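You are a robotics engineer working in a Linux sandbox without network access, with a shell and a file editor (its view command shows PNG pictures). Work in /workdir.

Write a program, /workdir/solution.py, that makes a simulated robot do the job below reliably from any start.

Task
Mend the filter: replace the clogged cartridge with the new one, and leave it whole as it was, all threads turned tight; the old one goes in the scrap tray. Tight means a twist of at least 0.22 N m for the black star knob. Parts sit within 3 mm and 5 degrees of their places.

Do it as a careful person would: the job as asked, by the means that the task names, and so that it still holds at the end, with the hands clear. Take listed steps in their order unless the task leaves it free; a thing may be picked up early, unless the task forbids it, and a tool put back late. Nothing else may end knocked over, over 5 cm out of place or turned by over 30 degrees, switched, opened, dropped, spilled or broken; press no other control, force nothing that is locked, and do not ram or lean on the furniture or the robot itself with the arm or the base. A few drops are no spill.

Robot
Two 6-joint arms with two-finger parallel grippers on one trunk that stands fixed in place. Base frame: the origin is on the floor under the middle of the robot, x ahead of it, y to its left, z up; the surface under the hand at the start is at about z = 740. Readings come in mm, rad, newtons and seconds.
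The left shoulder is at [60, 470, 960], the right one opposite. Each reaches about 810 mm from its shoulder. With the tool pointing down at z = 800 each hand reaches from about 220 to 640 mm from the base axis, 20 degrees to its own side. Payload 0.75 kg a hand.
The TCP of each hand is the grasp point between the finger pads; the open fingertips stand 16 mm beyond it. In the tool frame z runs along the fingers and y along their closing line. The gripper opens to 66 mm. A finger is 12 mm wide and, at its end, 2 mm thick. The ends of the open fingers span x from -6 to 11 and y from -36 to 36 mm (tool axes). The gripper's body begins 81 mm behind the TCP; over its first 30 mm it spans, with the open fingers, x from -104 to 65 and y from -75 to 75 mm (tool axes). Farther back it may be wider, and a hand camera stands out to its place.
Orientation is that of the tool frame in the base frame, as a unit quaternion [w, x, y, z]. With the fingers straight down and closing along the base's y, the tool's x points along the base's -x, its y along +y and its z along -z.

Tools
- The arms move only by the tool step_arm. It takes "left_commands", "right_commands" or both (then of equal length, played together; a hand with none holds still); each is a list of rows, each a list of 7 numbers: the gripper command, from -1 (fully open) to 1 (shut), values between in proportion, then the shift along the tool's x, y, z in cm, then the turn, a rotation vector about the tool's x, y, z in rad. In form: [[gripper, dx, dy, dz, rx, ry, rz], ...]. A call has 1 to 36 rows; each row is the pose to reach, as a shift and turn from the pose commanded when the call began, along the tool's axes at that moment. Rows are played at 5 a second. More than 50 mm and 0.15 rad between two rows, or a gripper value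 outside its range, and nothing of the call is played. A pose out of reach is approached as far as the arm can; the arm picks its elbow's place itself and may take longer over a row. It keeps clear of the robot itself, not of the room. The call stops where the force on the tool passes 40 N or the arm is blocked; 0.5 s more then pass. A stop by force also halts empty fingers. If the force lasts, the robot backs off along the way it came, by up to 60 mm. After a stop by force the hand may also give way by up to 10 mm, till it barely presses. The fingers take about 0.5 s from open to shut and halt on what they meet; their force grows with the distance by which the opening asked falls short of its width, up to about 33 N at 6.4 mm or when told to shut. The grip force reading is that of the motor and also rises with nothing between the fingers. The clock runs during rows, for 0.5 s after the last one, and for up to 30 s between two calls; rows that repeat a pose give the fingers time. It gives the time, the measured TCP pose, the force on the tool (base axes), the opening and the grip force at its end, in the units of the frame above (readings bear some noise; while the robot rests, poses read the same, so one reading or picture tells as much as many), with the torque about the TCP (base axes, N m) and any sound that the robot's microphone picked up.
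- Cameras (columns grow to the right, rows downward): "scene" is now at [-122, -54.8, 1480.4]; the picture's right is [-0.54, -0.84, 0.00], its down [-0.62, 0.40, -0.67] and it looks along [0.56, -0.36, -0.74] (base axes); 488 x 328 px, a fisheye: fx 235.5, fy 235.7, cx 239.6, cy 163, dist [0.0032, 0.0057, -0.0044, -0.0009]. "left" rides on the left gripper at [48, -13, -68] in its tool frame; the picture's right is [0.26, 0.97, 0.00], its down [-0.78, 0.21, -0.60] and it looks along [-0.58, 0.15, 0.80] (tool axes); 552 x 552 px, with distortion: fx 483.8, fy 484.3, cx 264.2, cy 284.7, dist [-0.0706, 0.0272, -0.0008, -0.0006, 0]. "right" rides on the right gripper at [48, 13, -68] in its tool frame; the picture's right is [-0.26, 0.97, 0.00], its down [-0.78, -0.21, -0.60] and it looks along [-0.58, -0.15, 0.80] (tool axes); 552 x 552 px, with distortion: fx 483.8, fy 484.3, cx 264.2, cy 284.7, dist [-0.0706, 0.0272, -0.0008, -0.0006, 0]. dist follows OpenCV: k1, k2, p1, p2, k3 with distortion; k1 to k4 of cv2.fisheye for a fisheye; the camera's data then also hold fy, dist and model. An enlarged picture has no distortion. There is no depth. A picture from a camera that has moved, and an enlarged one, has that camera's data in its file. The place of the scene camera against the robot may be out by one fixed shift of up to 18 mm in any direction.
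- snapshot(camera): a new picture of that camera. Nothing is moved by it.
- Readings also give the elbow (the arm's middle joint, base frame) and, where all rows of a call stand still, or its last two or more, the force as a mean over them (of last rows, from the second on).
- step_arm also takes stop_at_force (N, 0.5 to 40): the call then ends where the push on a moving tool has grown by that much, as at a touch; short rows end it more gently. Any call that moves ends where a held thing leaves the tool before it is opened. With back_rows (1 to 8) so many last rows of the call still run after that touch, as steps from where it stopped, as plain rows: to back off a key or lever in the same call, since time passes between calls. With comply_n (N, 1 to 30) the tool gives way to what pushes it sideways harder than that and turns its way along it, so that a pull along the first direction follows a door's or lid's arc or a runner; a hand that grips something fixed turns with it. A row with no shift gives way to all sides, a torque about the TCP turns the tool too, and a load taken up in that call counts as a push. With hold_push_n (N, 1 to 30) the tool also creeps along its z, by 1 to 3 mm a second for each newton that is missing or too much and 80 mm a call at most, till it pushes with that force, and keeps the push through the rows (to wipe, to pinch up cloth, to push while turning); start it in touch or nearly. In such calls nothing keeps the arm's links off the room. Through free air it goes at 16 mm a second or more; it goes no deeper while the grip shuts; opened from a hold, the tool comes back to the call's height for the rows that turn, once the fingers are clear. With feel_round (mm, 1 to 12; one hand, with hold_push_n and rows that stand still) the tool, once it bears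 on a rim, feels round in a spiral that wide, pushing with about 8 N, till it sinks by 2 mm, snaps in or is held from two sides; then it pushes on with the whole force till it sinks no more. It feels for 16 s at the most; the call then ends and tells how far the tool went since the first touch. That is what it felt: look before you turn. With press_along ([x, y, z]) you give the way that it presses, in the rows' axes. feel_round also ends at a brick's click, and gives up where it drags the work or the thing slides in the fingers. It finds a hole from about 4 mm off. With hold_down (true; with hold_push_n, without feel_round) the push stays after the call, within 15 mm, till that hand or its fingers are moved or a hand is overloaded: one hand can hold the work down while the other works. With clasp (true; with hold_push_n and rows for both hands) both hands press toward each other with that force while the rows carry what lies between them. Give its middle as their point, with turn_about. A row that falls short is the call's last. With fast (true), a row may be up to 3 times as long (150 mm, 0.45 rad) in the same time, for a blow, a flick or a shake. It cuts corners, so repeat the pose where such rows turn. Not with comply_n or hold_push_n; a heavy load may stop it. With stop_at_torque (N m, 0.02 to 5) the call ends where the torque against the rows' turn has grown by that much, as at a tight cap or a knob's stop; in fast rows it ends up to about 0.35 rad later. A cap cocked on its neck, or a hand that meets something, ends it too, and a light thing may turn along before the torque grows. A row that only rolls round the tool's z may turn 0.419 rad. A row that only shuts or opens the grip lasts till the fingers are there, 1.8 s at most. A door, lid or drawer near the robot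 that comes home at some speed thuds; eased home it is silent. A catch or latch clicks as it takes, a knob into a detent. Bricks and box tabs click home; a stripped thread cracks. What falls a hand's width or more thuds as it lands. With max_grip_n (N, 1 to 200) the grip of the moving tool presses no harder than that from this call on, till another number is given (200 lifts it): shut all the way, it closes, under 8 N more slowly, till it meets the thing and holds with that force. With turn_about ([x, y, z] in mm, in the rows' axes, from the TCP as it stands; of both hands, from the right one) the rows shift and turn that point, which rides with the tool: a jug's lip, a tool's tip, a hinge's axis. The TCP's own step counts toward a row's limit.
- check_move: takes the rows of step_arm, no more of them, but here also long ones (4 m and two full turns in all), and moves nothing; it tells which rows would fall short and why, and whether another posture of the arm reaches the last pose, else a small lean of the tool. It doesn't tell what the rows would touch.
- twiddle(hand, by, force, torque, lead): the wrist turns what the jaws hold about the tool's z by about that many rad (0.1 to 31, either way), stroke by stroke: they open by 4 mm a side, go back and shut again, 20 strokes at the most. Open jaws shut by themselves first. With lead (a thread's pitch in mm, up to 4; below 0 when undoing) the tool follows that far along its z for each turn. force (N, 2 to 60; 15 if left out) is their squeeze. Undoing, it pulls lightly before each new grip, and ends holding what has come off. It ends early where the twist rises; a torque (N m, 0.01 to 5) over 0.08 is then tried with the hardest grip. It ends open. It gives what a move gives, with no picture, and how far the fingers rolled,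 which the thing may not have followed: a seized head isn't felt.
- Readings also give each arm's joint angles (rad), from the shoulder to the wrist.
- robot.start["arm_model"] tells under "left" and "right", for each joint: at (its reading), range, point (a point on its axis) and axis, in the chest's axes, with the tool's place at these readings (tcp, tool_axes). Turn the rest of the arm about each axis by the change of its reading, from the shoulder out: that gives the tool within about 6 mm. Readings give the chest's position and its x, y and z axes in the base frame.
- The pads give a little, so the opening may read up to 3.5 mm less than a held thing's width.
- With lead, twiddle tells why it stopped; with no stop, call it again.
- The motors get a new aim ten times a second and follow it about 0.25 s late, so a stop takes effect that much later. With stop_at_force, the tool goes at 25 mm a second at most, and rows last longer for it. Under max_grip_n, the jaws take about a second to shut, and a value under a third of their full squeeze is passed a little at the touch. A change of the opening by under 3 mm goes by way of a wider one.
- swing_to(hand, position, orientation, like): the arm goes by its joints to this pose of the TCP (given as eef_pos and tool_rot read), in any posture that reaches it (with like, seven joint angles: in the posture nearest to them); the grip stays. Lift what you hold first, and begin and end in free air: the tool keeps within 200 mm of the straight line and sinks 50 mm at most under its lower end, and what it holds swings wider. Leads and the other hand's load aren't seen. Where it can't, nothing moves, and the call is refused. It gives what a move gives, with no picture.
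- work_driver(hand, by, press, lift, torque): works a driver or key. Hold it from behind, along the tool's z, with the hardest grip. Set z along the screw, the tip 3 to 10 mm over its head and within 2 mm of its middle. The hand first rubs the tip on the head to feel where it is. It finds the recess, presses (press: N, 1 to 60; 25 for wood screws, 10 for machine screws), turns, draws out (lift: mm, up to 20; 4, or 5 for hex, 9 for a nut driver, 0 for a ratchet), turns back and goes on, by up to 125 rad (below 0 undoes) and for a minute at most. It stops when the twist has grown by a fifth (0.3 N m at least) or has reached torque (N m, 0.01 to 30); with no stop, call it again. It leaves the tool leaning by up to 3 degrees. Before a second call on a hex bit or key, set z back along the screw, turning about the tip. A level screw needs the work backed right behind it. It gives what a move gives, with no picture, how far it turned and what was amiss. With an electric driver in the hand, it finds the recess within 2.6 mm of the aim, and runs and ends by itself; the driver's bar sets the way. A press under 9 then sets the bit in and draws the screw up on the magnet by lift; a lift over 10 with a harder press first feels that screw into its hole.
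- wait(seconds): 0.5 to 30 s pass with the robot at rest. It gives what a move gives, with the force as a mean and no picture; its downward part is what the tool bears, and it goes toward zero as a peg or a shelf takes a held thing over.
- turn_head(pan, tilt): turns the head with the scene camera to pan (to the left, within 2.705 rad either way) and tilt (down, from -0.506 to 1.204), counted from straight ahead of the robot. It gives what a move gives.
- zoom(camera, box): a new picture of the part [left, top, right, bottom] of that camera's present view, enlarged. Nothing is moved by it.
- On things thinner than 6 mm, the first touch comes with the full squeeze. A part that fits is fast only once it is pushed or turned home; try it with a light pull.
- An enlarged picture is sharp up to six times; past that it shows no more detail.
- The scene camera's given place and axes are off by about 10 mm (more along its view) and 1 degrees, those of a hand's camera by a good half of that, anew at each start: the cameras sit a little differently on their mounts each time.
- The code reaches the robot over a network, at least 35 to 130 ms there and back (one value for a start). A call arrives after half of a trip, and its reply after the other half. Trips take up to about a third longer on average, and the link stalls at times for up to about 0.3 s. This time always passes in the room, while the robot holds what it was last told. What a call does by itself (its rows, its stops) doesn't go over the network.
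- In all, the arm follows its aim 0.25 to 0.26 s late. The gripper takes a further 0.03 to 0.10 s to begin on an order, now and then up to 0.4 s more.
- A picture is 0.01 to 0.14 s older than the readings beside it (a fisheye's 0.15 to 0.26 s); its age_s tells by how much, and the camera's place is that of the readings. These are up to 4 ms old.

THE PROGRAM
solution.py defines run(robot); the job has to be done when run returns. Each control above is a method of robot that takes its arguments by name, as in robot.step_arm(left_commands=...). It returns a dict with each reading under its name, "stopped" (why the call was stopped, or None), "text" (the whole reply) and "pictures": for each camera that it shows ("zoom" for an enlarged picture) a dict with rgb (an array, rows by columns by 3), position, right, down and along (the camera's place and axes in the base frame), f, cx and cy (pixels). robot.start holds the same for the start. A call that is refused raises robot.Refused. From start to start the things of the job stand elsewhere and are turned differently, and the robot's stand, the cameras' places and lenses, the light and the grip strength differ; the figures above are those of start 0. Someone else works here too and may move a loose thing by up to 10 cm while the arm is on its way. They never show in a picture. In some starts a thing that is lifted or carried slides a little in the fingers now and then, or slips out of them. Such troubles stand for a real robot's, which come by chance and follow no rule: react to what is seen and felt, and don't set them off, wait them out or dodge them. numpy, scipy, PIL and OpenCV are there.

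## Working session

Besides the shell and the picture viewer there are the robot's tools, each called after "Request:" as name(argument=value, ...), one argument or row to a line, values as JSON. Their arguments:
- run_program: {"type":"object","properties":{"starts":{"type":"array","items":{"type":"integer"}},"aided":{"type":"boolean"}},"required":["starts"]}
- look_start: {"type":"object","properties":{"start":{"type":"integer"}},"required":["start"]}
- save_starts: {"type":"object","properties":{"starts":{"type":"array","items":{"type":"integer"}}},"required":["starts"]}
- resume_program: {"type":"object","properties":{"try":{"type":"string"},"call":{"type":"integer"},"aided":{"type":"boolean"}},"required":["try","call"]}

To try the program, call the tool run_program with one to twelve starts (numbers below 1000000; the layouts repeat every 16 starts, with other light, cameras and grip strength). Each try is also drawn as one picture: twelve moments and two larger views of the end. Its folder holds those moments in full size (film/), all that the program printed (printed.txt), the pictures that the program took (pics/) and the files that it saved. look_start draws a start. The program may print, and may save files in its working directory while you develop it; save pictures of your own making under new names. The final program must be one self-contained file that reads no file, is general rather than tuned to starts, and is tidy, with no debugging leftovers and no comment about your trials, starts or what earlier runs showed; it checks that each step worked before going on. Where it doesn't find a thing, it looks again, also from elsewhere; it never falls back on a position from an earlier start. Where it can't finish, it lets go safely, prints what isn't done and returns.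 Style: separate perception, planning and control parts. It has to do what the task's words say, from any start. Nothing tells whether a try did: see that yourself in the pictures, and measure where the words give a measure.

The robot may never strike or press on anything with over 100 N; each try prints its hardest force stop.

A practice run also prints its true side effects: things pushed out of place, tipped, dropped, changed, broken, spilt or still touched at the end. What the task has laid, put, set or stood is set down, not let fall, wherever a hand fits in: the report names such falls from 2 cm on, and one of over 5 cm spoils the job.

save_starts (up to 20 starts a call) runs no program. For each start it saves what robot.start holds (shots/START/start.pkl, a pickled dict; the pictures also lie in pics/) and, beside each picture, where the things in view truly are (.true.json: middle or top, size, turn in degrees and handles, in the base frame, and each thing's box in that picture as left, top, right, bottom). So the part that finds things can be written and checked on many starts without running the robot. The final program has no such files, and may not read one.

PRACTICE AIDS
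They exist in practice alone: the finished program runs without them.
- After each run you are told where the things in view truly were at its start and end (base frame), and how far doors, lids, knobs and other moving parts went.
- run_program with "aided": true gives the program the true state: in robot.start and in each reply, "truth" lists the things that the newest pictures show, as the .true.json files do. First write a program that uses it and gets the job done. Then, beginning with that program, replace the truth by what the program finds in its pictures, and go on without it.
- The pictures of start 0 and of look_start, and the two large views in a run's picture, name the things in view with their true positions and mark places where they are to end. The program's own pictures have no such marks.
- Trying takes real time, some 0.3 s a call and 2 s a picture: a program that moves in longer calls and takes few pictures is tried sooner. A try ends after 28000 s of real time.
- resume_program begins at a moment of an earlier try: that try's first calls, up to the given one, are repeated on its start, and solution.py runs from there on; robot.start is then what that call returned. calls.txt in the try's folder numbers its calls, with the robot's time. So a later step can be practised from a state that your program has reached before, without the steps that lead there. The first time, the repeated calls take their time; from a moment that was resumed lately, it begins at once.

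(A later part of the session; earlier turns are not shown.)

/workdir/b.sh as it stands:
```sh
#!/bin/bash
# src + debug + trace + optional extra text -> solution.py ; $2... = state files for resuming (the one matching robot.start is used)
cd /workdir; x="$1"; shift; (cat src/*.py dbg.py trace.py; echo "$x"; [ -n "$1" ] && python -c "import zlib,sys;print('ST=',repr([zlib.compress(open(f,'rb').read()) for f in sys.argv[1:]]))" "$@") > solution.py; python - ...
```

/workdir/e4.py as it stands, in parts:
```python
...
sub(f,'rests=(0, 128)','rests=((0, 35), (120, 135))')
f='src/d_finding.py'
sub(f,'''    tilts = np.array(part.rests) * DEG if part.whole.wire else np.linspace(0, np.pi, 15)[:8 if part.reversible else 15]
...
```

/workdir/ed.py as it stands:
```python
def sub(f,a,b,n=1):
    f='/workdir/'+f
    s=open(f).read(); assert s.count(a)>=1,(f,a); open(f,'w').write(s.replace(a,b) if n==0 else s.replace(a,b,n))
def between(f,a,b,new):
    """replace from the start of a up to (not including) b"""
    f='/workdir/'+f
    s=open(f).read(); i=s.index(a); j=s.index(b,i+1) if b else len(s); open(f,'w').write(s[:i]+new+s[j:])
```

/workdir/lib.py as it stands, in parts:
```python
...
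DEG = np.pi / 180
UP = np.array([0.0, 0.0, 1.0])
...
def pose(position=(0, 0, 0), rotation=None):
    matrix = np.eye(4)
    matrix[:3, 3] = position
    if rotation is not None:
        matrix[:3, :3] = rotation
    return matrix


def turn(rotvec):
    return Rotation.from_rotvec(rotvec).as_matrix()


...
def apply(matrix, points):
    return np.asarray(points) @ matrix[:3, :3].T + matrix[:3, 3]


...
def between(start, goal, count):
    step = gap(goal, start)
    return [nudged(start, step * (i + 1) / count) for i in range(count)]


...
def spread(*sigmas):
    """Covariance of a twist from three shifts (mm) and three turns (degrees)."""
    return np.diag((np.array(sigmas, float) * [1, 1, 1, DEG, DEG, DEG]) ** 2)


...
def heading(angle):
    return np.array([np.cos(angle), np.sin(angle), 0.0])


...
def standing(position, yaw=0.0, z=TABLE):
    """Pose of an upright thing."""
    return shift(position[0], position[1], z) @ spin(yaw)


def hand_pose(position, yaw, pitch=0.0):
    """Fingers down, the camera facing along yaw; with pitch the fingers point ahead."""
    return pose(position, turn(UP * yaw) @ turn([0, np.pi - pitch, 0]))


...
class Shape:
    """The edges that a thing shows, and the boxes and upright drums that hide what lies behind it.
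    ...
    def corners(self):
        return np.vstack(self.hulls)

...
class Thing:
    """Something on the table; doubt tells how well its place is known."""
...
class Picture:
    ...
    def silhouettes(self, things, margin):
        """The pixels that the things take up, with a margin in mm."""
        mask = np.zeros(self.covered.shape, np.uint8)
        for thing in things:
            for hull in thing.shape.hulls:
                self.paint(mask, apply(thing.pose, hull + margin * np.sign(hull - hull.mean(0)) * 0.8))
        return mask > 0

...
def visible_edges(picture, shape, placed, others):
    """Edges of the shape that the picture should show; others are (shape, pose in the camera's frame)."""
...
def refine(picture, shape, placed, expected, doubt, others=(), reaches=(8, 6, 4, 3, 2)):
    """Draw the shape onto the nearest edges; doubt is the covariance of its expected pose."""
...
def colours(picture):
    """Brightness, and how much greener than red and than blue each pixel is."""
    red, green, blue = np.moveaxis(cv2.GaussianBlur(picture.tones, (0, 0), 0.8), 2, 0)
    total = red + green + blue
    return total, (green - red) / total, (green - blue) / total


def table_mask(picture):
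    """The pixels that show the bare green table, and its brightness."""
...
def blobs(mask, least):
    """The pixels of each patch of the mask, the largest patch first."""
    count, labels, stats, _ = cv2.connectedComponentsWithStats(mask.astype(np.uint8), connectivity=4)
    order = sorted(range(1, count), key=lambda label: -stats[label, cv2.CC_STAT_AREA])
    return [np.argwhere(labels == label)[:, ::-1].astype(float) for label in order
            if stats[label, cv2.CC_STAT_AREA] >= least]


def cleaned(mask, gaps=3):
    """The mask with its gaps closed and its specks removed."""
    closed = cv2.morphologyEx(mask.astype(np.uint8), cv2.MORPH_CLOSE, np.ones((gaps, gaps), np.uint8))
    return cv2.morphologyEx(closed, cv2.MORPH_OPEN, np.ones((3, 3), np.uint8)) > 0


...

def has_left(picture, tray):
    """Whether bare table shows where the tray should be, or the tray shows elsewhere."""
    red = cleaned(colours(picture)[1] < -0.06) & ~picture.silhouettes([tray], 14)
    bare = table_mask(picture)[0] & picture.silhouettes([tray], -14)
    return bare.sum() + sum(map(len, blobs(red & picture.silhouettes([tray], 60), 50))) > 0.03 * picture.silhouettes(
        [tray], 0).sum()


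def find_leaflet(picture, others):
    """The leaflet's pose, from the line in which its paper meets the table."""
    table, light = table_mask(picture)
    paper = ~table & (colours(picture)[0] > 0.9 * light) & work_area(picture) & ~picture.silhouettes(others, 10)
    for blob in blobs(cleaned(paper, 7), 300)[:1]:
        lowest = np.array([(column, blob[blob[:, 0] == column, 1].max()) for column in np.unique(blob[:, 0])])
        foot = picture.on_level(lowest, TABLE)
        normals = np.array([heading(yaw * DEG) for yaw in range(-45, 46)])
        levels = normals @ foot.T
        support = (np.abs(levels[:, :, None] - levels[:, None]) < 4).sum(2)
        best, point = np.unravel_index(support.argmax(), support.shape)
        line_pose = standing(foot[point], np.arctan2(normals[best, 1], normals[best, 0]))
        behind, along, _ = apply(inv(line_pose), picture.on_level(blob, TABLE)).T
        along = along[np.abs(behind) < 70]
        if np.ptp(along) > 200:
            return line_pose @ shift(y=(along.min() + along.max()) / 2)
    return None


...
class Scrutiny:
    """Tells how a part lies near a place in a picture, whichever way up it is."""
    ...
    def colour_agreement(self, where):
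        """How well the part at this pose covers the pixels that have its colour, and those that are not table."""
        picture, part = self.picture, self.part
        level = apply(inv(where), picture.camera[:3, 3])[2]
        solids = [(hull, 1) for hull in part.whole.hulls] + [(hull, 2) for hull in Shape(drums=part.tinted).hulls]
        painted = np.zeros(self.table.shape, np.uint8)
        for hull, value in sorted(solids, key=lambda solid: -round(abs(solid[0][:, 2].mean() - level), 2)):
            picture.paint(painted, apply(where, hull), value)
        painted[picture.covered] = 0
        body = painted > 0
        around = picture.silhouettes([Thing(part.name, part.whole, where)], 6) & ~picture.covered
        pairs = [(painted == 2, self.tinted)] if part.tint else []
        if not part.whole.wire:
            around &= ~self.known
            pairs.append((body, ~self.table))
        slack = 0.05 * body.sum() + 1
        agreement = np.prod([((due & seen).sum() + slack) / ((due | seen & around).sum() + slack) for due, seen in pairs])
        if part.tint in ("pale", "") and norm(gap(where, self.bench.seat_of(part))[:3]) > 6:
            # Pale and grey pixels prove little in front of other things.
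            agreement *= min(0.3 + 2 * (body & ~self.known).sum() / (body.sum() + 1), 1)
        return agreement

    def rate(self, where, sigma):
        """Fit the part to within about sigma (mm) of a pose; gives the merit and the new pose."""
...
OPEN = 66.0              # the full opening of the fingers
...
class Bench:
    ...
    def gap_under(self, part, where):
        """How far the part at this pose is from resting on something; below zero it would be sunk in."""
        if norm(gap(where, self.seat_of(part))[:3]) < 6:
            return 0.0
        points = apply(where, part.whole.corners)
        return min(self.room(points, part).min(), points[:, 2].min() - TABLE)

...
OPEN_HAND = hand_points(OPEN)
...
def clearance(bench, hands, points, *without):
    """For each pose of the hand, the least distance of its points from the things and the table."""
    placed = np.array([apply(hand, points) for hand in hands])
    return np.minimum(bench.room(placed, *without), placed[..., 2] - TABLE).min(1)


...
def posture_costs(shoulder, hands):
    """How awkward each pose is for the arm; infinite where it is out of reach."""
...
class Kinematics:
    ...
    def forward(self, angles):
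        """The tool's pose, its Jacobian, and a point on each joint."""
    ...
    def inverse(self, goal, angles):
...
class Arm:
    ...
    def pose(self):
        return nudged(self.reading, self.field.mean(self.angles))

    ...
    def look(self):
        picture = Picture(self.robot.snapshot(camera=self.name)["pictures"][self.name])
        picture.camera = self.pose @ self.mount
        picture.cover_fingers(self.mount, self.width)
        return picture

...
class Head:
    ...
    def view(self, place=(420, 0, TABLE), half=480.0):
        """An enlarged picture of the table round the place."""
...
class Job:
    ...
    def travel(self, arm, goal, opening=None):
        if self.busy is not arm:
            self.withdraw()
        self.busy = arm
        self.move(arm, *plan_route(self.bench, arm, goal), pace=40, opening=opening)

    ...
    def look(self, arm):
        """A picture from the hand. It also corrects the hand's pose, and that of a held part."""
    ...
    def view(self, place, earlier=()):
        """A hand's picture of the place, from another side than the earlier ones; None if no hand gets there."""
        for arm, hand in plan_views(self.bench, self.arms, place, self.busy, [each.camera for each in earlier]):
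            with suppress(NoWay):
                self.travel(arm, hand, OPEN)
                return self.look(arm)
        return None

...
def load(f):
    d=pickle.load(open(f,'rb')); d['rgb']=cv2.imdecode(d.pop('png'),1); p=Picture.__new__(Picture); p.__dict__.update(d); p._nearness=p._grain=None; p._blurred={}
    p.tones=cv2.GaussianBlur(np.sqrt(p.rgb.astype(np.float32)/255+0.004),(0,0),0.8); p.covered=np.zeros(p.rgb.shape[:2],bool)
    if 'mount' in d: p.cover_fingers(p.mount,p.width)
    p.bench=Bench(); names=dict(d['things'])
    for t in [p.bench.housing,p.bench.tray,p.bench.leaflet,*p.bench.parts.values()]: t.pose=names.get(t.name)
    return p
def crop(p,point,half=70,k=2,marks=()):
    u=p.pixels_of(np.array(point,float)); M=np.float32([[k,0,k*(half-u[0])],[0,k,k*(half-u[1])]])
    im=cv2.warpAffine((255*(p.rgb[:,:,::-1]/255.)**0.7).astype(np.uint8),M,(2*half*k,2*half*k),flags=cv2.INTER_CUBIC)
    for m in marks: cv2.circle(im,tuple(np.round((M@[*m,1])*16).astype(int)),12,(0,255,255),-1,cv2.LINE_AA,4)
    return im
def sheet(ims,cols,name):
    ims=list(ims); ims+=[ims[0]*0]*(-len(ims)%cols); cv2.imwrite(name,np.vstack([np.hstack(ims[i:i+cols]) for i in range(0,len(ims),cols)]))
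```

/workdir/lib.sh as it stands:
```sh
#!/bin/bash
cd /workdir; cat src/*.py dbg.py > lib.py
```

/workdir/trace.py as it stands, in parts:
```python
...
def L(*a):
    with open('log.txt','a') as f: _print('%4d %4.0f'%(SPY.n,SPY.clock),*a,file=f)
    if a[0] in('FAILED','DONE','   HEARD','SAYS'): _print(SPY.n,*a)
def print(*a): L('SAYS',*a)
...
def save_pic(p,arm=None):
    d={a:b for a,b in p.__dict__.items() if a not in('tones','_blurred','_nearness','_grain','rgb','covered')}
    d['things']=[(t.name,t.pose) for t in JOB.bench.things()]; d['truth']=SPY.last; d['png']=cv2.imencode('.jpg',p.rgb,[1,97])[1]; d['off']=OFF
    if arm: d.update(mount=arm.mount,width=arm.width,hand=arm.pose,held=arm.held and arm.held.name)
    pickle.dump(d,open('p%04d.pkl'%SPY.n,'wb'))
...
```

```bash
cd /workdir && export OMP_NUM_THREADS=1 OPENBLAS_NUM_THREADS=1 && cat tmp/t13.out && sed -n 1,200p runs/034_start8/log.txt | cut -c1-190 | grep -v "   loc" | head -90; ls runs/034_start8 | grep -E "p026|st0"
```

```text
  0 L14 left knob  90 at [417. 161.] rel [102. 141.] room   6: | l c9 40>-41 t11 j0.3 OK 2s
  1 L8  plate     128 at [271. -99.] rel [-144. -169.] room   4: | r c41 35>-35 t128 j0.2 | r c21 40>-41 t52 j0.4 | r c2 0>-35 t1 j0.1 OK 11s
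  2 L14 spring     90 at [268. 120.] rel [-47. 100.] room   6: | l* c49 10>10 t90 j0.2 | l c8 35>-41 t14 j0.2 OK 28s
  3 L13 new        90 at [534.  38.] rel [ 69. -32.] room  12: | r c9 35>70 t7 j0.3 OK 3s
  4 L12 hood      128 at [480. -96.] rel [ 115. -116.] room  23: | l c12 35>-65 t33 j0.2 OK 3s
  5 L12 left knob 180 at [492.  14.] rel [127.  -6.] room  52: | r c28 35>-44 t101 j0.2 | r c8 40>-44 t12 j0.2 OK 7s
  6 L8  plate     128 at [494. -18.] rel [ 79. -88.] room  17: | r c20 40>-41 t51 j0.2 | r c1 0>-35 t0 j0.1 OK 4s
  7 L15 spring     90 at [274. 229.] rel [-41. 209.] room  10: | l c10 35>-41 t14 j0.2 OK 3s
  8 L12 new        90 at [ 456. -189.] rel [  91. -209.] room  44: | r c2 35>-59 t1 j0.1 OK 2s
  9 L8  hood      128 at [501. 137.] rel [86. 67.] room   1: | l c10 35>73 t20 j0.4 OK 4s
 10 L13 left knob 180 at [364. -37.] rel [-101. -107.] room   1: | r c29 35>-44 t101 j0.2 | r c7 40>-41 t14 j0.3 OK 9s
 11 L1  plate      35 at [430. 158.] rel [115.  88.] room  38: | l c8 10>-29 t1 j0.1 OK 21s
 12 L11 spring     90 at [297. -98.] rel [ -18. -118.] room  11: | r c44 10>10 t90 j0.2 | r c7 35>-41 t14 j0.3 OK 11s
 13 L14 new        90 at [231. 208.] rel [-84. 188.] room   5: | l c44 30>18 t90 j0.1 | l c3 30>-65 t4 j0.2 OK 13s
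 14 L1  hood      128 at [450.  -4.] rel [135. -74.] room   1: NONE (352 reach) 2s
 15 L15 left knob 180 at [ 423. -147.] rel [ 108. -167.] room  25: | r c29 35>-44 t101 j0.2 | r c13 20>-44 t35 j0.2 | r c1 10>-41 t0 j0.1 OK 7s
 16 L10 plate     128 at [251. -99.] rel [-114.  -69.] room  39: | r c43 30>-30 t128 j0.1 | r c17 40>37 t51 j0.2 | r c4 10>25 t2 j0.1 OK 24s
 17 L12 spring     90 at [446.  52.] rel [81. 32.] room  21: | l c46 10>1 t90 j0.3 | l c13 30>-44 t17 j0.2 OK 11s
 18 L14 new        90 at [ 345. -159.] rel [  30. -179.] room  17: | r c4 35>58 t2 j0.2 OK 3s
 19 L11 hood      128 at [ 342. -196.] rel [  27. -216.] room  10: NONE (647 reach) 3s
 20 L14 left knob  40 at [245.   0.] rel [-70. -20.] room   3: NONE (2552 reach) 37s
 21 L4  plate     180 at [388. -64.] rel [-77.  16.] room   9: | l c22 30>-35 t115 j0.1 | l c40 10>-10 t128 j0.1 | l c40 10>-10 t128 j0.1 | l c40 10>-10 t128 j0.1 | l c40 10>-10 t128 j0.1 | l c40 10>-10 t128 j0.1 12s
 22 L13 spring     90 at [383.  24.] rel [-82. -46.] room   8: | l c45 10>-4 t90 j0.1 | r c9 30>-44 t16 j0.2 OK 12s
 23 L0  new        90 at [256.  52.] rel [-109.  132.] room   9: | l c3 35>-56 t2 j0.2 OK 2s
 24 L6  hood      128 at [429. 151.] rel [ 14. 181.] room   1: NONE (622 reach) 3s
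 25 L10 left knob  40 at [ 219. -157.] rel [-146. -127.] room   2: | r* c49 30>-30 t40 j0.1 | r c5 20>-41 t3 j0.2 OK 25s
 26 L14 plate     128 at [222. -17.] rel [-93. -37.] room  10: NONE (3186 reach) 22s
 27 L0  spring     90 at [ 280. -155.] rel [-85. -75.] room  14: | r c46 0>0 t90 j0.1 | r c42 0>0 t90 j0.1 | r c42 0>0 t90 j0.1 | r c42 0>0 t90 j0.1 | r c42 0>0 t90 j0.1 | r c42 0>0 t90 j0.1 28s
 28 L11 new        90 at [288. 229.] rel [-27. 209.] room   5: | l c6 35>61 t3 j0.3 OK 5s
 29 L15 hood      128 at [457. 153.] rel [142. 133.] room   8: | l c13 35>73 t21 j0.3 OK 2s
 30 L1  left knob  40 at [378.  23.] rel [ 63. -47.] room   2: | l c7 20>-26 t3 j0.1 OK 11s
 31 L10 plate     180 at [275. -23.] rel [-90.   7.] room  18: | l c26 20>-44 t116 j0.1 | l c40 30>-30 t128 j0.1 | l c40 30>-30 t128 j0.1 | l c40 30>-30 t128 j0.1 | l c40 30>-30 t128 j0.1 | l c40 30>-30 t128 j0.1 41s
 32 L14 spring     90 at [426. -91.] rel [ 111. -111.] room  51: | r c9 35>-41 t16 j0.2 OK 2s
 33 L14 new        90 at [ 414. -106.] rel [  99. -126.] room  18: | r c3 40>-50 t1 j0.2 OK 4s
 34 L0  hood      128 at [301. -16.] rel [-64.  64.] room   2: NONE (906 reach) 3s
 35 L1  left knob  90 at [228. 266.] rel [-87. 196.] room   6: | l c45 35>-32 t90 j0.2 | l c17 10>-44 t55 j0.1 | l c5 10>34 t1 j0.2 OK 17s
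 36 L6  plate      35 at [311.  44.] rel [-104.   74.] room  27: | l c6 10>37 t8 j0.3 OK 7s
 37 L1  spring     90 at [423.  34.] rel [108. -36.] room  33: | r c47 10>0 t90 j0.1 | r c8 35>-41 t15 j0.2 OK 13s
 38 L3  new        90 at [520.  -2.] rel [105. -72.] room  28: | r c2 35>-59 t2 j0.2 OK 1s
 39 L15 hood      128 at [269. 172.] rel [-46. 152.] room   1: NONE (733 reach) 3s
   0    0 STEP 0 look over the table
   5    5   filter [423.   69.8 740. ] yaw -0.1 off [ 8.  -0.2 -0. ]
  11   11   mount 0.99 [-0.4  1.3  3.8  0.2 -0.2  0.1]
  13   15   filter [414.4  74.  740. ] yaw -0.1 off [-0.6  4.  -0. ]
  21   30   mount 0.97 [-3.   0.5 12.3  0.3  0.2  0.3]
  32   56   examine [ 482.4 -264.7  772.6] 0.44 [ 472.  -262.3  783.9] tilt 0
  34   61   examine [341.2  60.8 809. ] 0.00 
  37   73   examine [411.6 308.7 788.5] 0.00 
  43   86   examine [414.4  74.  798.5] 0.12 [413.8 131.1 839. ] tilt 93
  45   92   examine [390.  75. 750.] 0.00 
  47   96   examine [540.  75. 750.] 0.00 
  54  117   examine [390. -75. 750.] 0.21 [ 470.5 -259.5  781.8] tilt 2
  57  128   examine [390. 225. 750.] 0.00 
  59  132   examine [240.  75. 750.] 0.00 
  62  144   examine [540. -75. 750.] 0.00 
  65  154   examine [540. 225. 750.] 0.00 
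  67  160   examine [240. -75. 750.] 0.00 
  69  166   examine [240. 225. 750.] 0.00 
  76  184   examine [ 390. -225.  750.] 0.44 [ 472.2 -262.9  784.7] tilt 1
  79  193   examine [390. 375. 750.] 0.00 
  82  202   examine [ 540. -225.  750.] 0.00 
  85  212   examine [540. 375. 750.] 0.00 
  87  219   examine [ 240. -225.  750.] 0.00 
  89  224   examine [240. 375. 750.] 0.00 
  91  229   examine [390. 525. 750.] 0.00 
  94  236   examine [ 540. -375.  750.] 0.00 
  97  245   examine [540. 525. 750.] 0.00 
 100  252   examine [ 240. -375.  750.] 0.00 
 103  260   examine [240. 525. 750.] 0.00 
 106  268   examine [ 390. -525.  750.] 0.00 
 108  271   examine [ 540. -525.  750.] 0.00 
 110  276   examine [ 240. -525.  750.] 0.00 
 110  276   found new cartridge 0.00/0/0 0.00/0/0 [ 472.2 -262.9  742.2] err [-0.1 -1.9  2.7] tilt 0
 110  276 STEP 1 take off the left knob
 110  276   approach left knob left cost 1.7 pitch 0 facing -90
 113  285    spot left knob 0.86/36/10 [414.4 134.6  80. ] hand [-0.4 -3.6 42.8] err [0.  2.6 1.5] tilt 0
 116  289    spot left knob 0.40/151/10 0.61/36/1 [414.  135.4  79.4] hand [-0.8 -0.7 -0.1] err [-0.4  3.4  0.9] tilt 0
 121  325    spot left knob 0.64/124/27 0.69/36/3 [413.7 136.2  82.6] hand [-0.1 -3.  -1.3] err [-0.6  4.2  2.1] tilt 0
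 126  360    spot left knob 0.64/36/2 [414.8 135.7  84.8] hand [ 0.8 -3.5 -0.5] err [0.4 3.7 2.3] tilt 0
 130  385    spot left knob 0.64/36/1 [415.1 135.4  86.3] hand [-0.6 -2.8 -0.7] err [0.7 3.4 1.8] tilt 0
 132  388   grasped 35.6 err [0.7 3.4 1.8] tilt 0
 133  390    push -1.0 miss [-0.4 -0.1 -5.6] F [  5.4  -4.  -12.1] err [-0.4  3.3  2.2] tilt 0
 138  406    spot left knob 0.64/36/1 [415.1 134.7  85.8] hand [ 0.5 -2.3  0.9] err [0.7 2.7 0.3] tilt 0
 140  410   grasped 35.6 err [0.7 2.7 0.3] tilt 0
 141  412    push -1.0 miss [-0.1  0.1 -5.7] F [ 1.5 -0.4 -9.3] err [-0.1  2.8  0.6] tilt 0
 147  429    spot left knob 0.64/36/2 [414.7 134.9  87.1] hand [ 0.6 -2.8  0. ] err [0.3 2.9 1.6] tilt 0
 149  433   grasped 35.6 err [0.3 2.9 1.6] tilt 0
 150  435    push -1.0 miss [ 0.1 -0.3  1.1] F [0.5 0.2 1.4] err [-0.   3.6  1.7] tilt 0
 151  437   set down left cost 2.1 pitch 0 facing -90 -> [320. 240. 740.] -38
 153  441    grip 0.14/36/0 0.83/36/1 [ 0.8 -0.  -0.3 -0.2 -1.7 -0. ] w 35.6 err [-1.8  1.5  3.7] tilt 1
 155  445    push 0.5 miss [ 1.8 -1.7  1.8] F [ 0.4  0.1 -0.8] err [-1.5  0.2  0.3] tilt 0
 159  450    spot left knob 0.92/36/0 [322.9 238.1   0.3] hand [ 1.4 -1.3 44.8] err [-0.5  0.1 -0.2] tilt 0
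 159  450 STEP 2 take off the right knob
 159  450   approach right knob left cost 3.0 pitch 0 facing 82
 161  458    spot right knob 0.89/36/0 [414.2  15.9  78.4] hand [ 0.1 -3.  46.2] err [-0.1 -0.1 -0.1] tilt 0
 164  462    spot right knob 0.67/36/0 [414.1  16.3  77.7] hand [-0.9 -0.1  0. ] err [-0.3  0.3 -0.8] tilt 0
 170  500    spot right knob 0.69/36/1 [414.2  15.9  80.7] hand [ 1.1 -0.4  0.8] err [-0.2 -0.1  0.2] tilt 0
 175  534    spot right knob 0.67/36/1 [414.3  16.   82.5] hand [ 0.2 -0.5  2.8] err [-0.1  0.  -0. ] tilt 0
 181  570    spot right knob 0.64/36/0 [414.3  16.   84.3] hand [-0.3 -0.5  2.5] err [-0.1  0.  -0.2] tilt 0
 187  602    spot right knob 0.67/36/0 [414.4  15.8  85.3] hand [ 0.5 -0.8  5. ] err [ 0.1 -0.2 -0.2] tilt 0
 189  606   grasped 36.0 err [ 0.1 -0.2 -0.2] tilt 0
 190  608    push -1.0 miss [ 0.4 -0.2 -1.7] F [ 3.6 -3.6 -0.1] err [0.6 0.6 0. ] tilt 0
 191  610   set down left cost 2.6 pitch 0 facing 83 -> [280.  80. 740.] -68
 193  617    grip 0.14/36/0 0.83/36/1 [ 0.5  0.  -0.6  0.  -1.3 -0. ] w 36.0 err [-1.5 -1.6  0.4] tilt 1
 195  621    push 0.5 miss [-0.5 -0.3  0.8] F [-0.7 -1.1  0.6] err [-0.9 -1.3 -0.7] tilt 2
 199  626    spot right knob 0.86/36/0 [280.1  80.5  -0.1] hand [ 2.3 -4.3 40.2] err [-0.2 -0.5 -0.6] tilt 0
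 199  626 STEP 3 take out the hood
 199  626   approach hood left cost 2.8 pitch 0 facing -7 -> [320. 400. 740.] -7
 201  631    spot hood 0.95/95/0 [414.5  74.1  70. ] hand [ 0.8 -2.1 43. ] err [0.1 0.1 0. ] tilt 0
 204  635    spot hood 0.89/88/0 [414.4  74.   70.2] hand [ 0.3  0.6 -4.4] err [ 0.  -0.   0.2] tilt 0
 206  637    spot hood 0.91/91/0 [414.3  73.8  70.1] hand [-0.1  0.3 -1.4] err [-0.1 -0.2  0.1] tilt 0
 208  640   grasped 23.2 err [-1.1 -0.2  0.1] tilt 0
 209  643   set down left cost 2.8 pitch 0 facing -7 -> [320. 400. 740.] -7
 211  647    grip 0.33/101/0 0.82/97/1 [-0.6  0.  -0.1  0.  -0.1 -0.1] w 23.2 err [-0.7  2.4  4.2] tilt 0
 213  652    push 0.5 miss [ 0.4 -0.4  4. ] F [-3.   0.5  1.5] err [-0.6  2.5  3. ] tilt 0
 217  657    spot hood 0.00/0/0 0.90/99/18 [320.7 399.8   4.2] hand [ 3.5  0.2 44.8] err [-0.6  2.8  4.2] tilt 0
 217  657 STEP 4 take out the spring
 217  657   approach spring left cost 4.7 pitch 0 facing -45 -> [300. 160. 740.] -52
 219  662    spot spring 0.74/80/2 [414.1  75.1 105.6] hand [-0.4 -2.3 43.4] err [-0.2  1.1  0.6] tilt 0
 222  666    spot spring 0.80/80/0 [414.4  75.2 104.9] hand [-1.3 -0.2 -0.3] err [ 0.   1.2 -0.1] tilt 0
 225  671   grasped 20.8 err [ 0.   1.2 -0.1] tilt 0
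 226  673   set down left cost 4.7 pitch 0 facing -45 -> [300. 160. 740.] -52
 228  676    grip 0.73/66/8 0.83/63/1 [-0.3  0.3  0.  -0.1 -0.1  0. ] w 20.8 err [-1.2 -0.  -0.9] tilt 0
 230  680    push 0.5 miss [-0.2  0.5 -0.2] F [-0.4  0.6  3.1] err [-0.6  0.5 -1.2] tilt 0
 234  685    spot spring 0.72/79/2 [300.  159.9  -0.4] hand [ 2.5 -3.1 45.3] err [-0.4 -0.2 -0.4] tilt 0
 234  685 STEP 5 take out the pressure plate
 234  685   approach pressure plate left cost 3.6 pitch 0 facing -45 -> [280. -20. 740.] -75
 236  690    spot pressure plate 0.84/58/1 [414.3  74.5  93.2] hand [-1.4 -0.8 44. ] err [-0.1  0.5  0.2] tilt 0
 239  694    spot pressure plate 0.79/47/0 [414.1  74.8  93.3] hand [-0.7  0.9 -1.5] err [-0.3  0.8  0.3] tilt 0
 244  702   grasped 14.4 err [-0.3  0.8  0.3] tilt 0
p0262.pkl
p0263.pkl
p0265.pkl
p0267.pkl
p0268.pkl
st00_0.st
st01_110.st
st02_159.st
st03_199.st
st04_217.st
st05_234.st
st06_253.st
```

```bash
cd /workdir && export OMP_NUM_THREADS=1 OPENBLAS_NUM_THREADS=1 && sed -n 1,90p runs/034_start8/log.txt | cut -c1-170 | grep -E "loc|STEP|spot"; ls runs/034_start8/p00[0-7]*; cat > t14.py <<'E'
from lib import *
import glob,sys
ims=[]
for f in sys.argv[2:]:
    p=load(f); b=p.bench; part=b.parts[sys.argv[1]]; part.pose=None
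    if not hasattr(p,'mount'): continue
    TN={'new':'cartridge'}
    t=[t for t in p.truth if t['name']==TN[sys.argv[1]]]
    if not t: continue
    c=np.array(t[0]['centre'])+p.off
    s=Scrutiny(p,part,c,b); w=standing(c)
    m,w2=s.rate(w,4); m,w2=s.rate(w2,2.5)
    fit=refine(p,part.whole,s.view@w2,s.view@w2,spread(1,1,1,1,1,1),s.others,(2,))
    print(f,'%.2f share %.2f n %d colour %.2f gap %.1f'%(m,fit.share,fit.count,s.colour_agreement(w2),b.gap_under(part,w2)),apply(w2,UP*42)-c)
    ims.append(crop(p,c,150,1,visible_edges(p,part.whole,s.view@w2,[])[1]))
    q=copy(p); q.rgb=np.dstack([s.tinted,~s.table,s.known]).astype(np.uint8)*255; ims.append(crop(q,c,150,1))
sheet(ims,4,'tmp/a.png')
E
python t14.py new runs/034_start8/p002[6-9].pkl runs/034_start8/p003[0-2].pkl runs/034_start8/p007[1-6].pkl
```

```text
   0    0 STEP 0 look over the table
  13   15    loc 0.96/405/2 0.66/223/5 [ 4.4 19.2  3.3  5.8 -1.1  2.4]
  15   20    loc 0.69/308/1 [ 0.6 -2.3 -0.6  0.   0.1  0.1]
  23   34    loc 0.74/356/0 [-3.2  6.2  1.1  0.8  0.3 -0.2]
  25   38    loc 0.88/281/1 [ 0.5 -1.1 -0.1 -0.   0.1  0. ]
  32   56    loc 0.00/0/0 0.88/112/1 [ 1.1  0.   0.3 -0.   0.1 -0. ]
  34   61    loc 0.75/270/3 [ 0.1 -0.6  0.   0.1  0.1  0. ]
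  41   81    loc 0.80/263/29 0.74/290/22 [-2.  -1.5 -3.5  0.7 -0.1 -0.1]
  45   92    loc 0.84/284/35 0.72/219/11 [ 0.1 -0.8  0.1  0.3  0.  -0.1]
  47   96    loc 0.74/121/3 [ 0.2 -0.4 -0.3  0.   0.1  0.1]
  49  101    loc 0.73/67/8 [-1.9  0.7 -0.2 -0.1  0.2  0. ]
  54  117    loc 0.00/0/0 0.85/133/2 [ 0.   0.4 -0.2  0.   0.   0.1]
  57  128    loc 0.64/131/6 [-0.6  1.3  0.3  0.2  0.   0. ]
  76  184    loc 0.00/0/0 0.74/97/1 [-0.1 -0.1 -0.  -0.  -0.   0. ]
 110  276 STEP 1 take off the left knob
 113  285    loc 0.62/225/21 [ 0.2 -1.  -0.9 -0.2  0.1  0.1]
 113  285    spot left knob 0.86/36/10 [414.4 134.6  80. ] hand [-0.4 -3.6 42.8] err [0.  2.6 1.5] tilt 0
 116  289    spot left knob 0.40/151/10 0.61/36/1 [414.  135.4  79.4] hand [-0.8 -0.7 -0.1] err [-0.4  3.4  0.9] tilt 0
 121  325    spot left knob 0.64/124/27 0.69/36/3 [413.7 136.2  82.6] hand [-0.1 -3.  -1.3] err [-0.6  4.2  2.1] tilt 0
 126  360    loc 0.61/123/18 [ 1.2 -1.  -0.5 -0.1  0.2  0.2]
 126  360    spot left knob 0.64/36/2 [414.8 135.7  84.8] hand [ 0.8 -3.5 -0.5] err [0.4 3.7 2.3] tilt 0
 130  385    loc 0.61/124/8 [-0.  -0.  -0.2 -0.1  0.1  0. ]
 130  385    spot left knob 0.64/36/1 [415.1 135.4  86.3] hand [-0.6 -2.8 -0.7] err [0.7 3.4 1.8] tilt 0
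 138  406    loc 0.61/127/5 [-0.   0.  -0.1 -0.   0.   0. ]
 138  406    spot left knob 0.64/36/1 [415.1 134.7  85.8] hand [ 0.5 -2.3  0.9] err [0.7 2.7 0.3] tilt 0
 147  429    loc 0.56/126/3 [ 0.  0. -0. -0.  0. -0.]
 147  429    spot left knob 0.64/36/2 [414.7 134.9  87.1] hand [ 0.6 -2.8  0. ] err [0.3 2.9 1.6] tilt 0
 153  441    loc 0.94/53/16 [-0.4 -0.5 -2.2  0.3  0.4 -0.2]
 159  450    loc 0.87/94/7 [ 0.3 -0.2 -0.6  0.1 -0.  -0.1]
 159  450    spot left knob 0.92/36/0 [322.9 238.1   0.3] hand [ 1.4 -1.3 44.8] err [-0.5  0.1 -0.2] tilt 0
 159  450 STEP 2 take off the right knob
 161  458    loc 0.76/230/17 [-0.1 -2.8  0.6 -0.1 -1.2  0.1]
 161  458    spot right knob 0.89/36/0 [414.2  15.9  78.4] hand [ 0.1 -3.  46.2] err [-0.1 -0.1 -0.1] tilt 0
 164  462    loc 0.60/152/5 [ 0.2 -0.4  0.2  0.1  0.  -0. ]
 164  462    spot right knob 0.67/36/0 [414.1  16.3  77.7] hand [-0.9 -0.1  0. ] err [-0.3  0.3 -0.8] tilt 0
 170  500    loc 0.73/124/4 [ 0.4 -0.6  0.1 -0.  -0.  -0.1]
 170  500    spot right knob 0.69/36/1 [414.2  15.9  80.7] hand [ 1.1 -0.4  0.8] err [-0.2 -0.1  0.2] tilt 0
 175  534    loc 0.67/125/1 [-0.  -0.   0.1 -0.  -0.   0. ]
 175  534    spot right knob 0.67/36/1 [414.3  16.   82.5] hand [ 0.2 -0.5  2.8] err [-0.1  0.  -0. ] tilt 0
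 181  570    loc 0.72/134/5 [-0.   0.1  0.1  0.  -0.1 -0. ]
 181  570    spot right knob 0.64/36/0 [414.3  16.   84.3] hand [-0.3 -0.5  2.5] err [-0.1  0.  -0.2] tilt 0
 187  602    loc 0.74/141/3 [-0.  0.  0. -0. -0. -0.]
 187  602    spot right knob 0.67/36/0 [414.4  15.8  85.3] hand [ 0.5 -0.8  5. ] err [ 0.1 -0.2 -0.2] tilt 0
runs/034_start8/p0005.pkl
runs/034_start8/p0006.pkl
runs/034_start8/p0013.pkl
runs/034_start8/p0015.pkl
runs/034_start8/p0023.pkl
runs/034_start8/p0025.pkl
runs/034_start8/p0027.pkl
runs/034_start8/p0028.pkl
runs/034_start8/p0030.pkl
runs/034_start8/p0032.pkl
runs/034_start8/p0034.pkl
runs/034_start8/p0037.pkl
runs/034_start8/p0039.pkl
runs/034_start8/p0041.pkl
runs/034_start8/p0043.pkl
runs/034_start8/p0045.pkl
runs/034_start8/p0047.pkl
runs/034_start8/p0049.pkl
runs/034_start8/p0052.pkl
runs/034_start8/p0054.pkl
runs/034_start8/p0057.pkl
runs/034_start8/p0059.pkl
runs/034_start8/p0062.pkl
runs/034_start8/p0065.pkl
runs/034_start8/p0067.pkl
runs/034_start8/p0069.pkl
runs/034_start8/p0072.pkl
runs/034_start8/p0074.pkl
runs/034_start8/p0076.pkl
runs/034_start8/p0079.pkl
runs/034_start8/p0030.pkl 0.32 share 0.76 n 140 colour 0.28 gap 1.8 [-2.5 -1.1  1.7]
runs/034_start8/p0032.pkl 0.53 share 0.71 n 147 colour 0.67 gap 1.5 [-0.4 -1.2  1.4]
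runs/034_start8/p0072.pkl 0.67 share 0.89 n 54 colour 0.78 gap 2.7 [-1.5 -1.1  2.8]
runs/034_start8/p0074.pkl 0.35 share 0.80 n 142 colour 0.31 gap 2.2 [-1.2 -1.   2.2]
runs/034_start8/p0076.pkl 0.54 share 0.79 n 147 colour 0.59 gap 1.6 [-0.5 -0.7  1.5]
```

View /workdir/tmp/a.png

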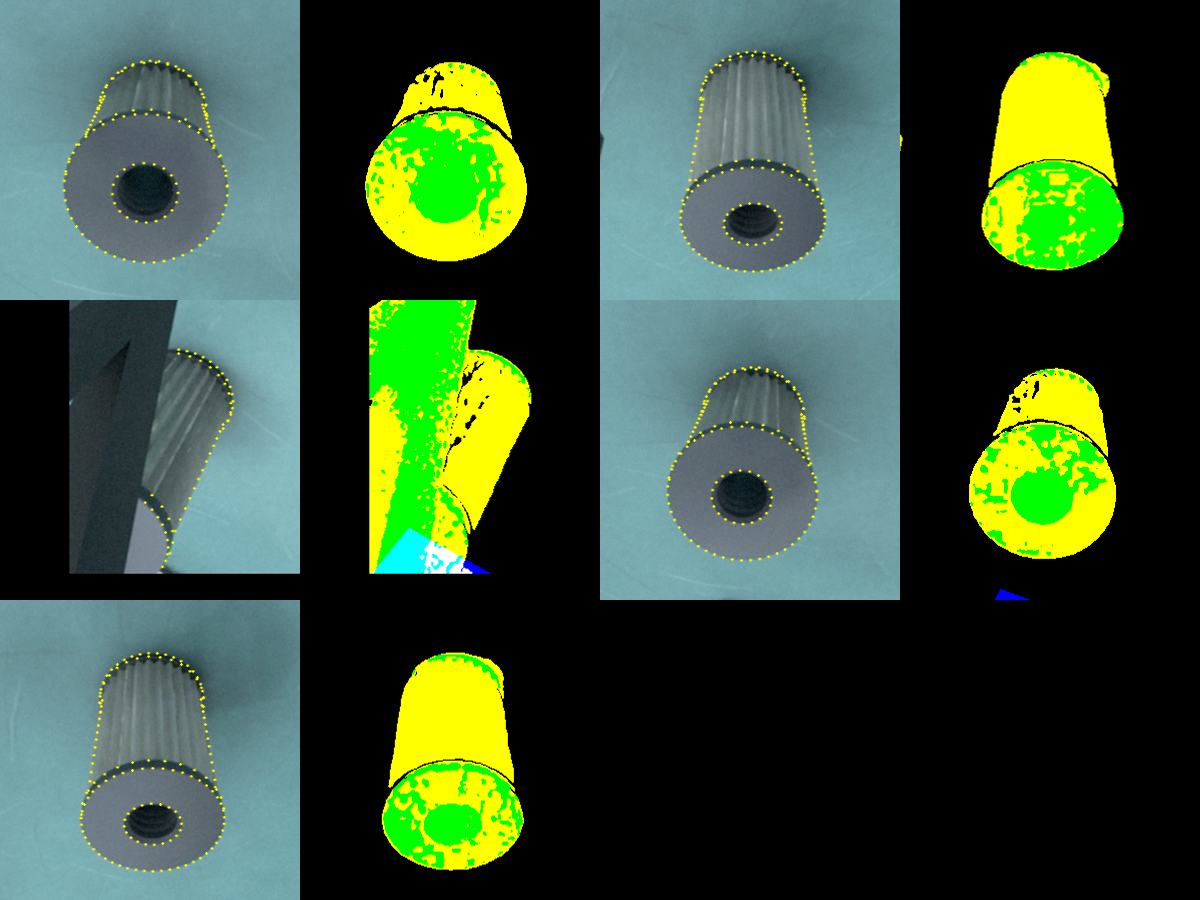

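```bash
cd /workdir && export OMP_NUM_THREADS=1 OPENBLAS_NUM_THREADS=1 && python - <<'E'
from ed import *
sub('src/d_finding.py','''        pairs = [(painted == 2, self.tinted)] if part.tint else []
''','''        # The grey caps of a cartridge may look as pale as its paper.
        pairs = [(painted == 2, self.tinted & ((painted != 1) | (part.tint != "pale")))] if part.tint else []
''')
between('src/d_finding.py','def has_left','def find_leaflet','''def has_left(picture, tray):
    """Whether bare table shows where the tray should be, or the tray shows elsewhere."""
    block = Thing(tray.name, Shape((), [(tray.shape.corners.min(0), tray.shape.corners.max(0))]), tray.pose)
    core, itself, rim, near = (picture.silhouettes([block], margin) for margin in (-14, 0, 14, 60))
    red = cleaned(colours(picture)[1] < -0.06) & near & ~rim
    return (table_mask(picture)[0] & core).sum() + sum(map(len, blobs(red, 50))) > 0.03 * itself.sum()


''')
E
./lib.sh; python t14.py new runs/034_start8/p003[0-2].pkl runs/034_start8/p007[1-6].pkl; python - <<'E'
from lib import *
for n in (262,263,268):
    p=load('runs/034_start8/p%04d.pkl'%n)
    if not hasattr(p,'mount'): print(n,has_left(p,p.bench.tray))
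E
cat > cal1.py <<'E'
def tour(job):
    b=job.bench; rng=np.random.default_rng(5); mid=b.housing.pose[:3,3]+UP*60
    for arm in job.arms:
        n=0; t=0
        while n<34 and t<4000:
            t+=1
            h=pose(rotation=turn(heading(rng.uniform(-3.2,3.2))*rng.choice([0,0,rng.uniform(0,45),rng.uniform(20,45)])*DEG))@hand_pose((0,0,0),rng.uniform(-3.2,3.2))
            cam=h@arm.mount; h[:3,3]+=mid+rng.normal(0,22,3)-cam[:3,2]*rng.uniform(210,330)-cam[:3,3]
            if not np.isfinite(posture_costs(arm.shoulder,[h])[0]) or clearance(b,[h],OPEN_HAND)[0]<30 or cam[2,2]>-0.35: continue
            try: job.travel(arm,h,OPEN)
            except NoWay: continue
            except Trouble as e: L('SAYS',e); continue
            p=arm.look(); p.angles,p.reading,p.J,p.points,p.arm=arm.angles,arm.reading,*arm.kinematics.forward(arm.angles)[1:],arm.name
            p.cmd=arm.kinematics.inverse(arm.command,arm.angles); p.F=np.r_[arm.force,arm.torque]
            save_pic(p,arm); n+=1
_steps=Job.steps
Job.steps=lambda j:_steps(j)[:1]+[('tour',tour,(j,)),('w',j.withdraw,())]
E
./b.sh "$(cat cal1.py)"
```

```text
runs/034_start8/p0030.pkl 0.68 share 0.76 n 140 colour 0.84 gap 1.8 [-2.5 -1.1  1.7]
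runs/034_start8/p0032.pkl 0.66 share 0.71 n 147 colour 0.92 gap 1.5 [-0.4 -1.2  1.4]
runs/034_start8/p0072.pkl 0.75 share 0.89 n 54 colour 0.91 gap 2.7 [-1.5 -1.1  2.8]
runs/034_start8/p0074.pkl 0.71 share 0.80 n 142 colour 0.86 gap 2.2 [-1.2 -1.   2.2]
runs/034_start8/p0076.pkl 0.73 share 0.79 n 147 colour 0.91 gap 1.6 [-0.5 -0.7  1.5]
263 False
268 False
```

Request:
run_program(
  starts=[8,3,21],
  aided=true,
)

```text
start 8: the program ran to its end; ended at 373 s after 171 calls; force stops 0; side effects: none; picture: runs/035_start8/film.png
truly, at the start (base frame, mm): cartridge middle [473.0, -265.0, 782.0], turned -90.0 degrees; filter hood middle [415.0, 70.0, 853.0], turned -90.0 degrees; black star knob middle [415.0, 128.0, 830.0], turned -90.0 degrees; black star knob middle [415.0, 12.0, 830.0], turned -90.0 degrees; scrap top [495.0, 320.0, 744.0], turned -90.0 degrees; scrap tray middle [495.0, 320.0, 755.0], turned -90.0 degrees
truly, at the end (base frame, mm): cartridge middle [473.0, -265.0, 782.0], turned -90.0 degrees; filter hood middle [415.0, 70.0, 853.0], turned -90.0 degrees; black star knob middle [415.0, 128.0, 830.0], turned -90.0 degrees; black star knob middle [415.0, 12.0, 830.0], turned -90.0 degrees; scrap top [495.0, 320.0, 744.0], turned -90.0 degrees; scrap tray middle [495.0, 320.0, 755.0], turned -90.0 degrees
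171 DONE

start 3: the program ran to its end; ended at 372 s after 171 calls; force stops 0; side effects: none; picture: runs/035_start3/film.png
truly, at the start (base frame, mm): cartridge middle [406.0, -196.0, 782.0], turned -116.0 degrees; filter hood middle [415.0, 70.0, 853.0], turned -90.0 degrees; black star knob middle [415.0, 128.0, 830.0], turned -90.0 degrees; black star knob middle [415.0, 12.0, 830.0], turned -90.0 degrees; scrap top [495.0, 320.0, 744.0], turned -90.0 degrees
truly, at the end (base frame, mm): cartridge middle [406.0, -196.0, 782.0], turned -116.0 degrees; filter hood middle [415.0, 70.0, 853.0], turned -90.0 degrees; black star knob middle [415.0, 128.0, 830.0], turned -90.0 degrees; black star knob middle [415.0, 12.0, 830.0], turned -90.0 degrees; scrap top [495.0, 320.0, 744.0], turned -90.0 degrees; scrap tray middle [495.0, 320.0, 755.0], turned -90.0 degrees
171 DONE

start 21: the program ran to its end; ended at 362 s after 172 calls; force stops 0; side effects: none; picture: runs/035_start21/film.png
truly, at the start (base frame, mm): cartridge middle [385.0, -191.0, 782.0], turned -130.0 degrees; filter hood middle [315.0, 70.0, 853.0], turned -90.0 degrees; black star knob middle [315.0, 128.0, 830.0], turned -90.0 degrees; black star knob middle [315.0, 12.0, 830.0], turned -90.0 degrees; scrap top [395.0, 320.0, 744.0], turned -90.0 degrees; leaflet middle [638.0, -32.0, 873.0], turned -103.0 degrees; scrap tray middle [395.0, 320.0, 755.0], turned -90.0 degrees
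truly, at the end (base frame, mm): cartridge middle [385.0, -191.0, 782.0], turned -130.0 degrees; filter hood middle [315.0, 70.0, 853.0], turned -90.0 degrees; black star knob middle [315.0, 128.0, 830.0], turned -90.0 degrees; black star knob middle [315.0, 12.0, 830.0], turned -90.0 degrees; scrap top [395.0, 320.0, 744.0], turned -90.0 degrees; scrap tray middle [395.0, 320.0, 755.0], turned -90.0 degrees
172 DONE
```

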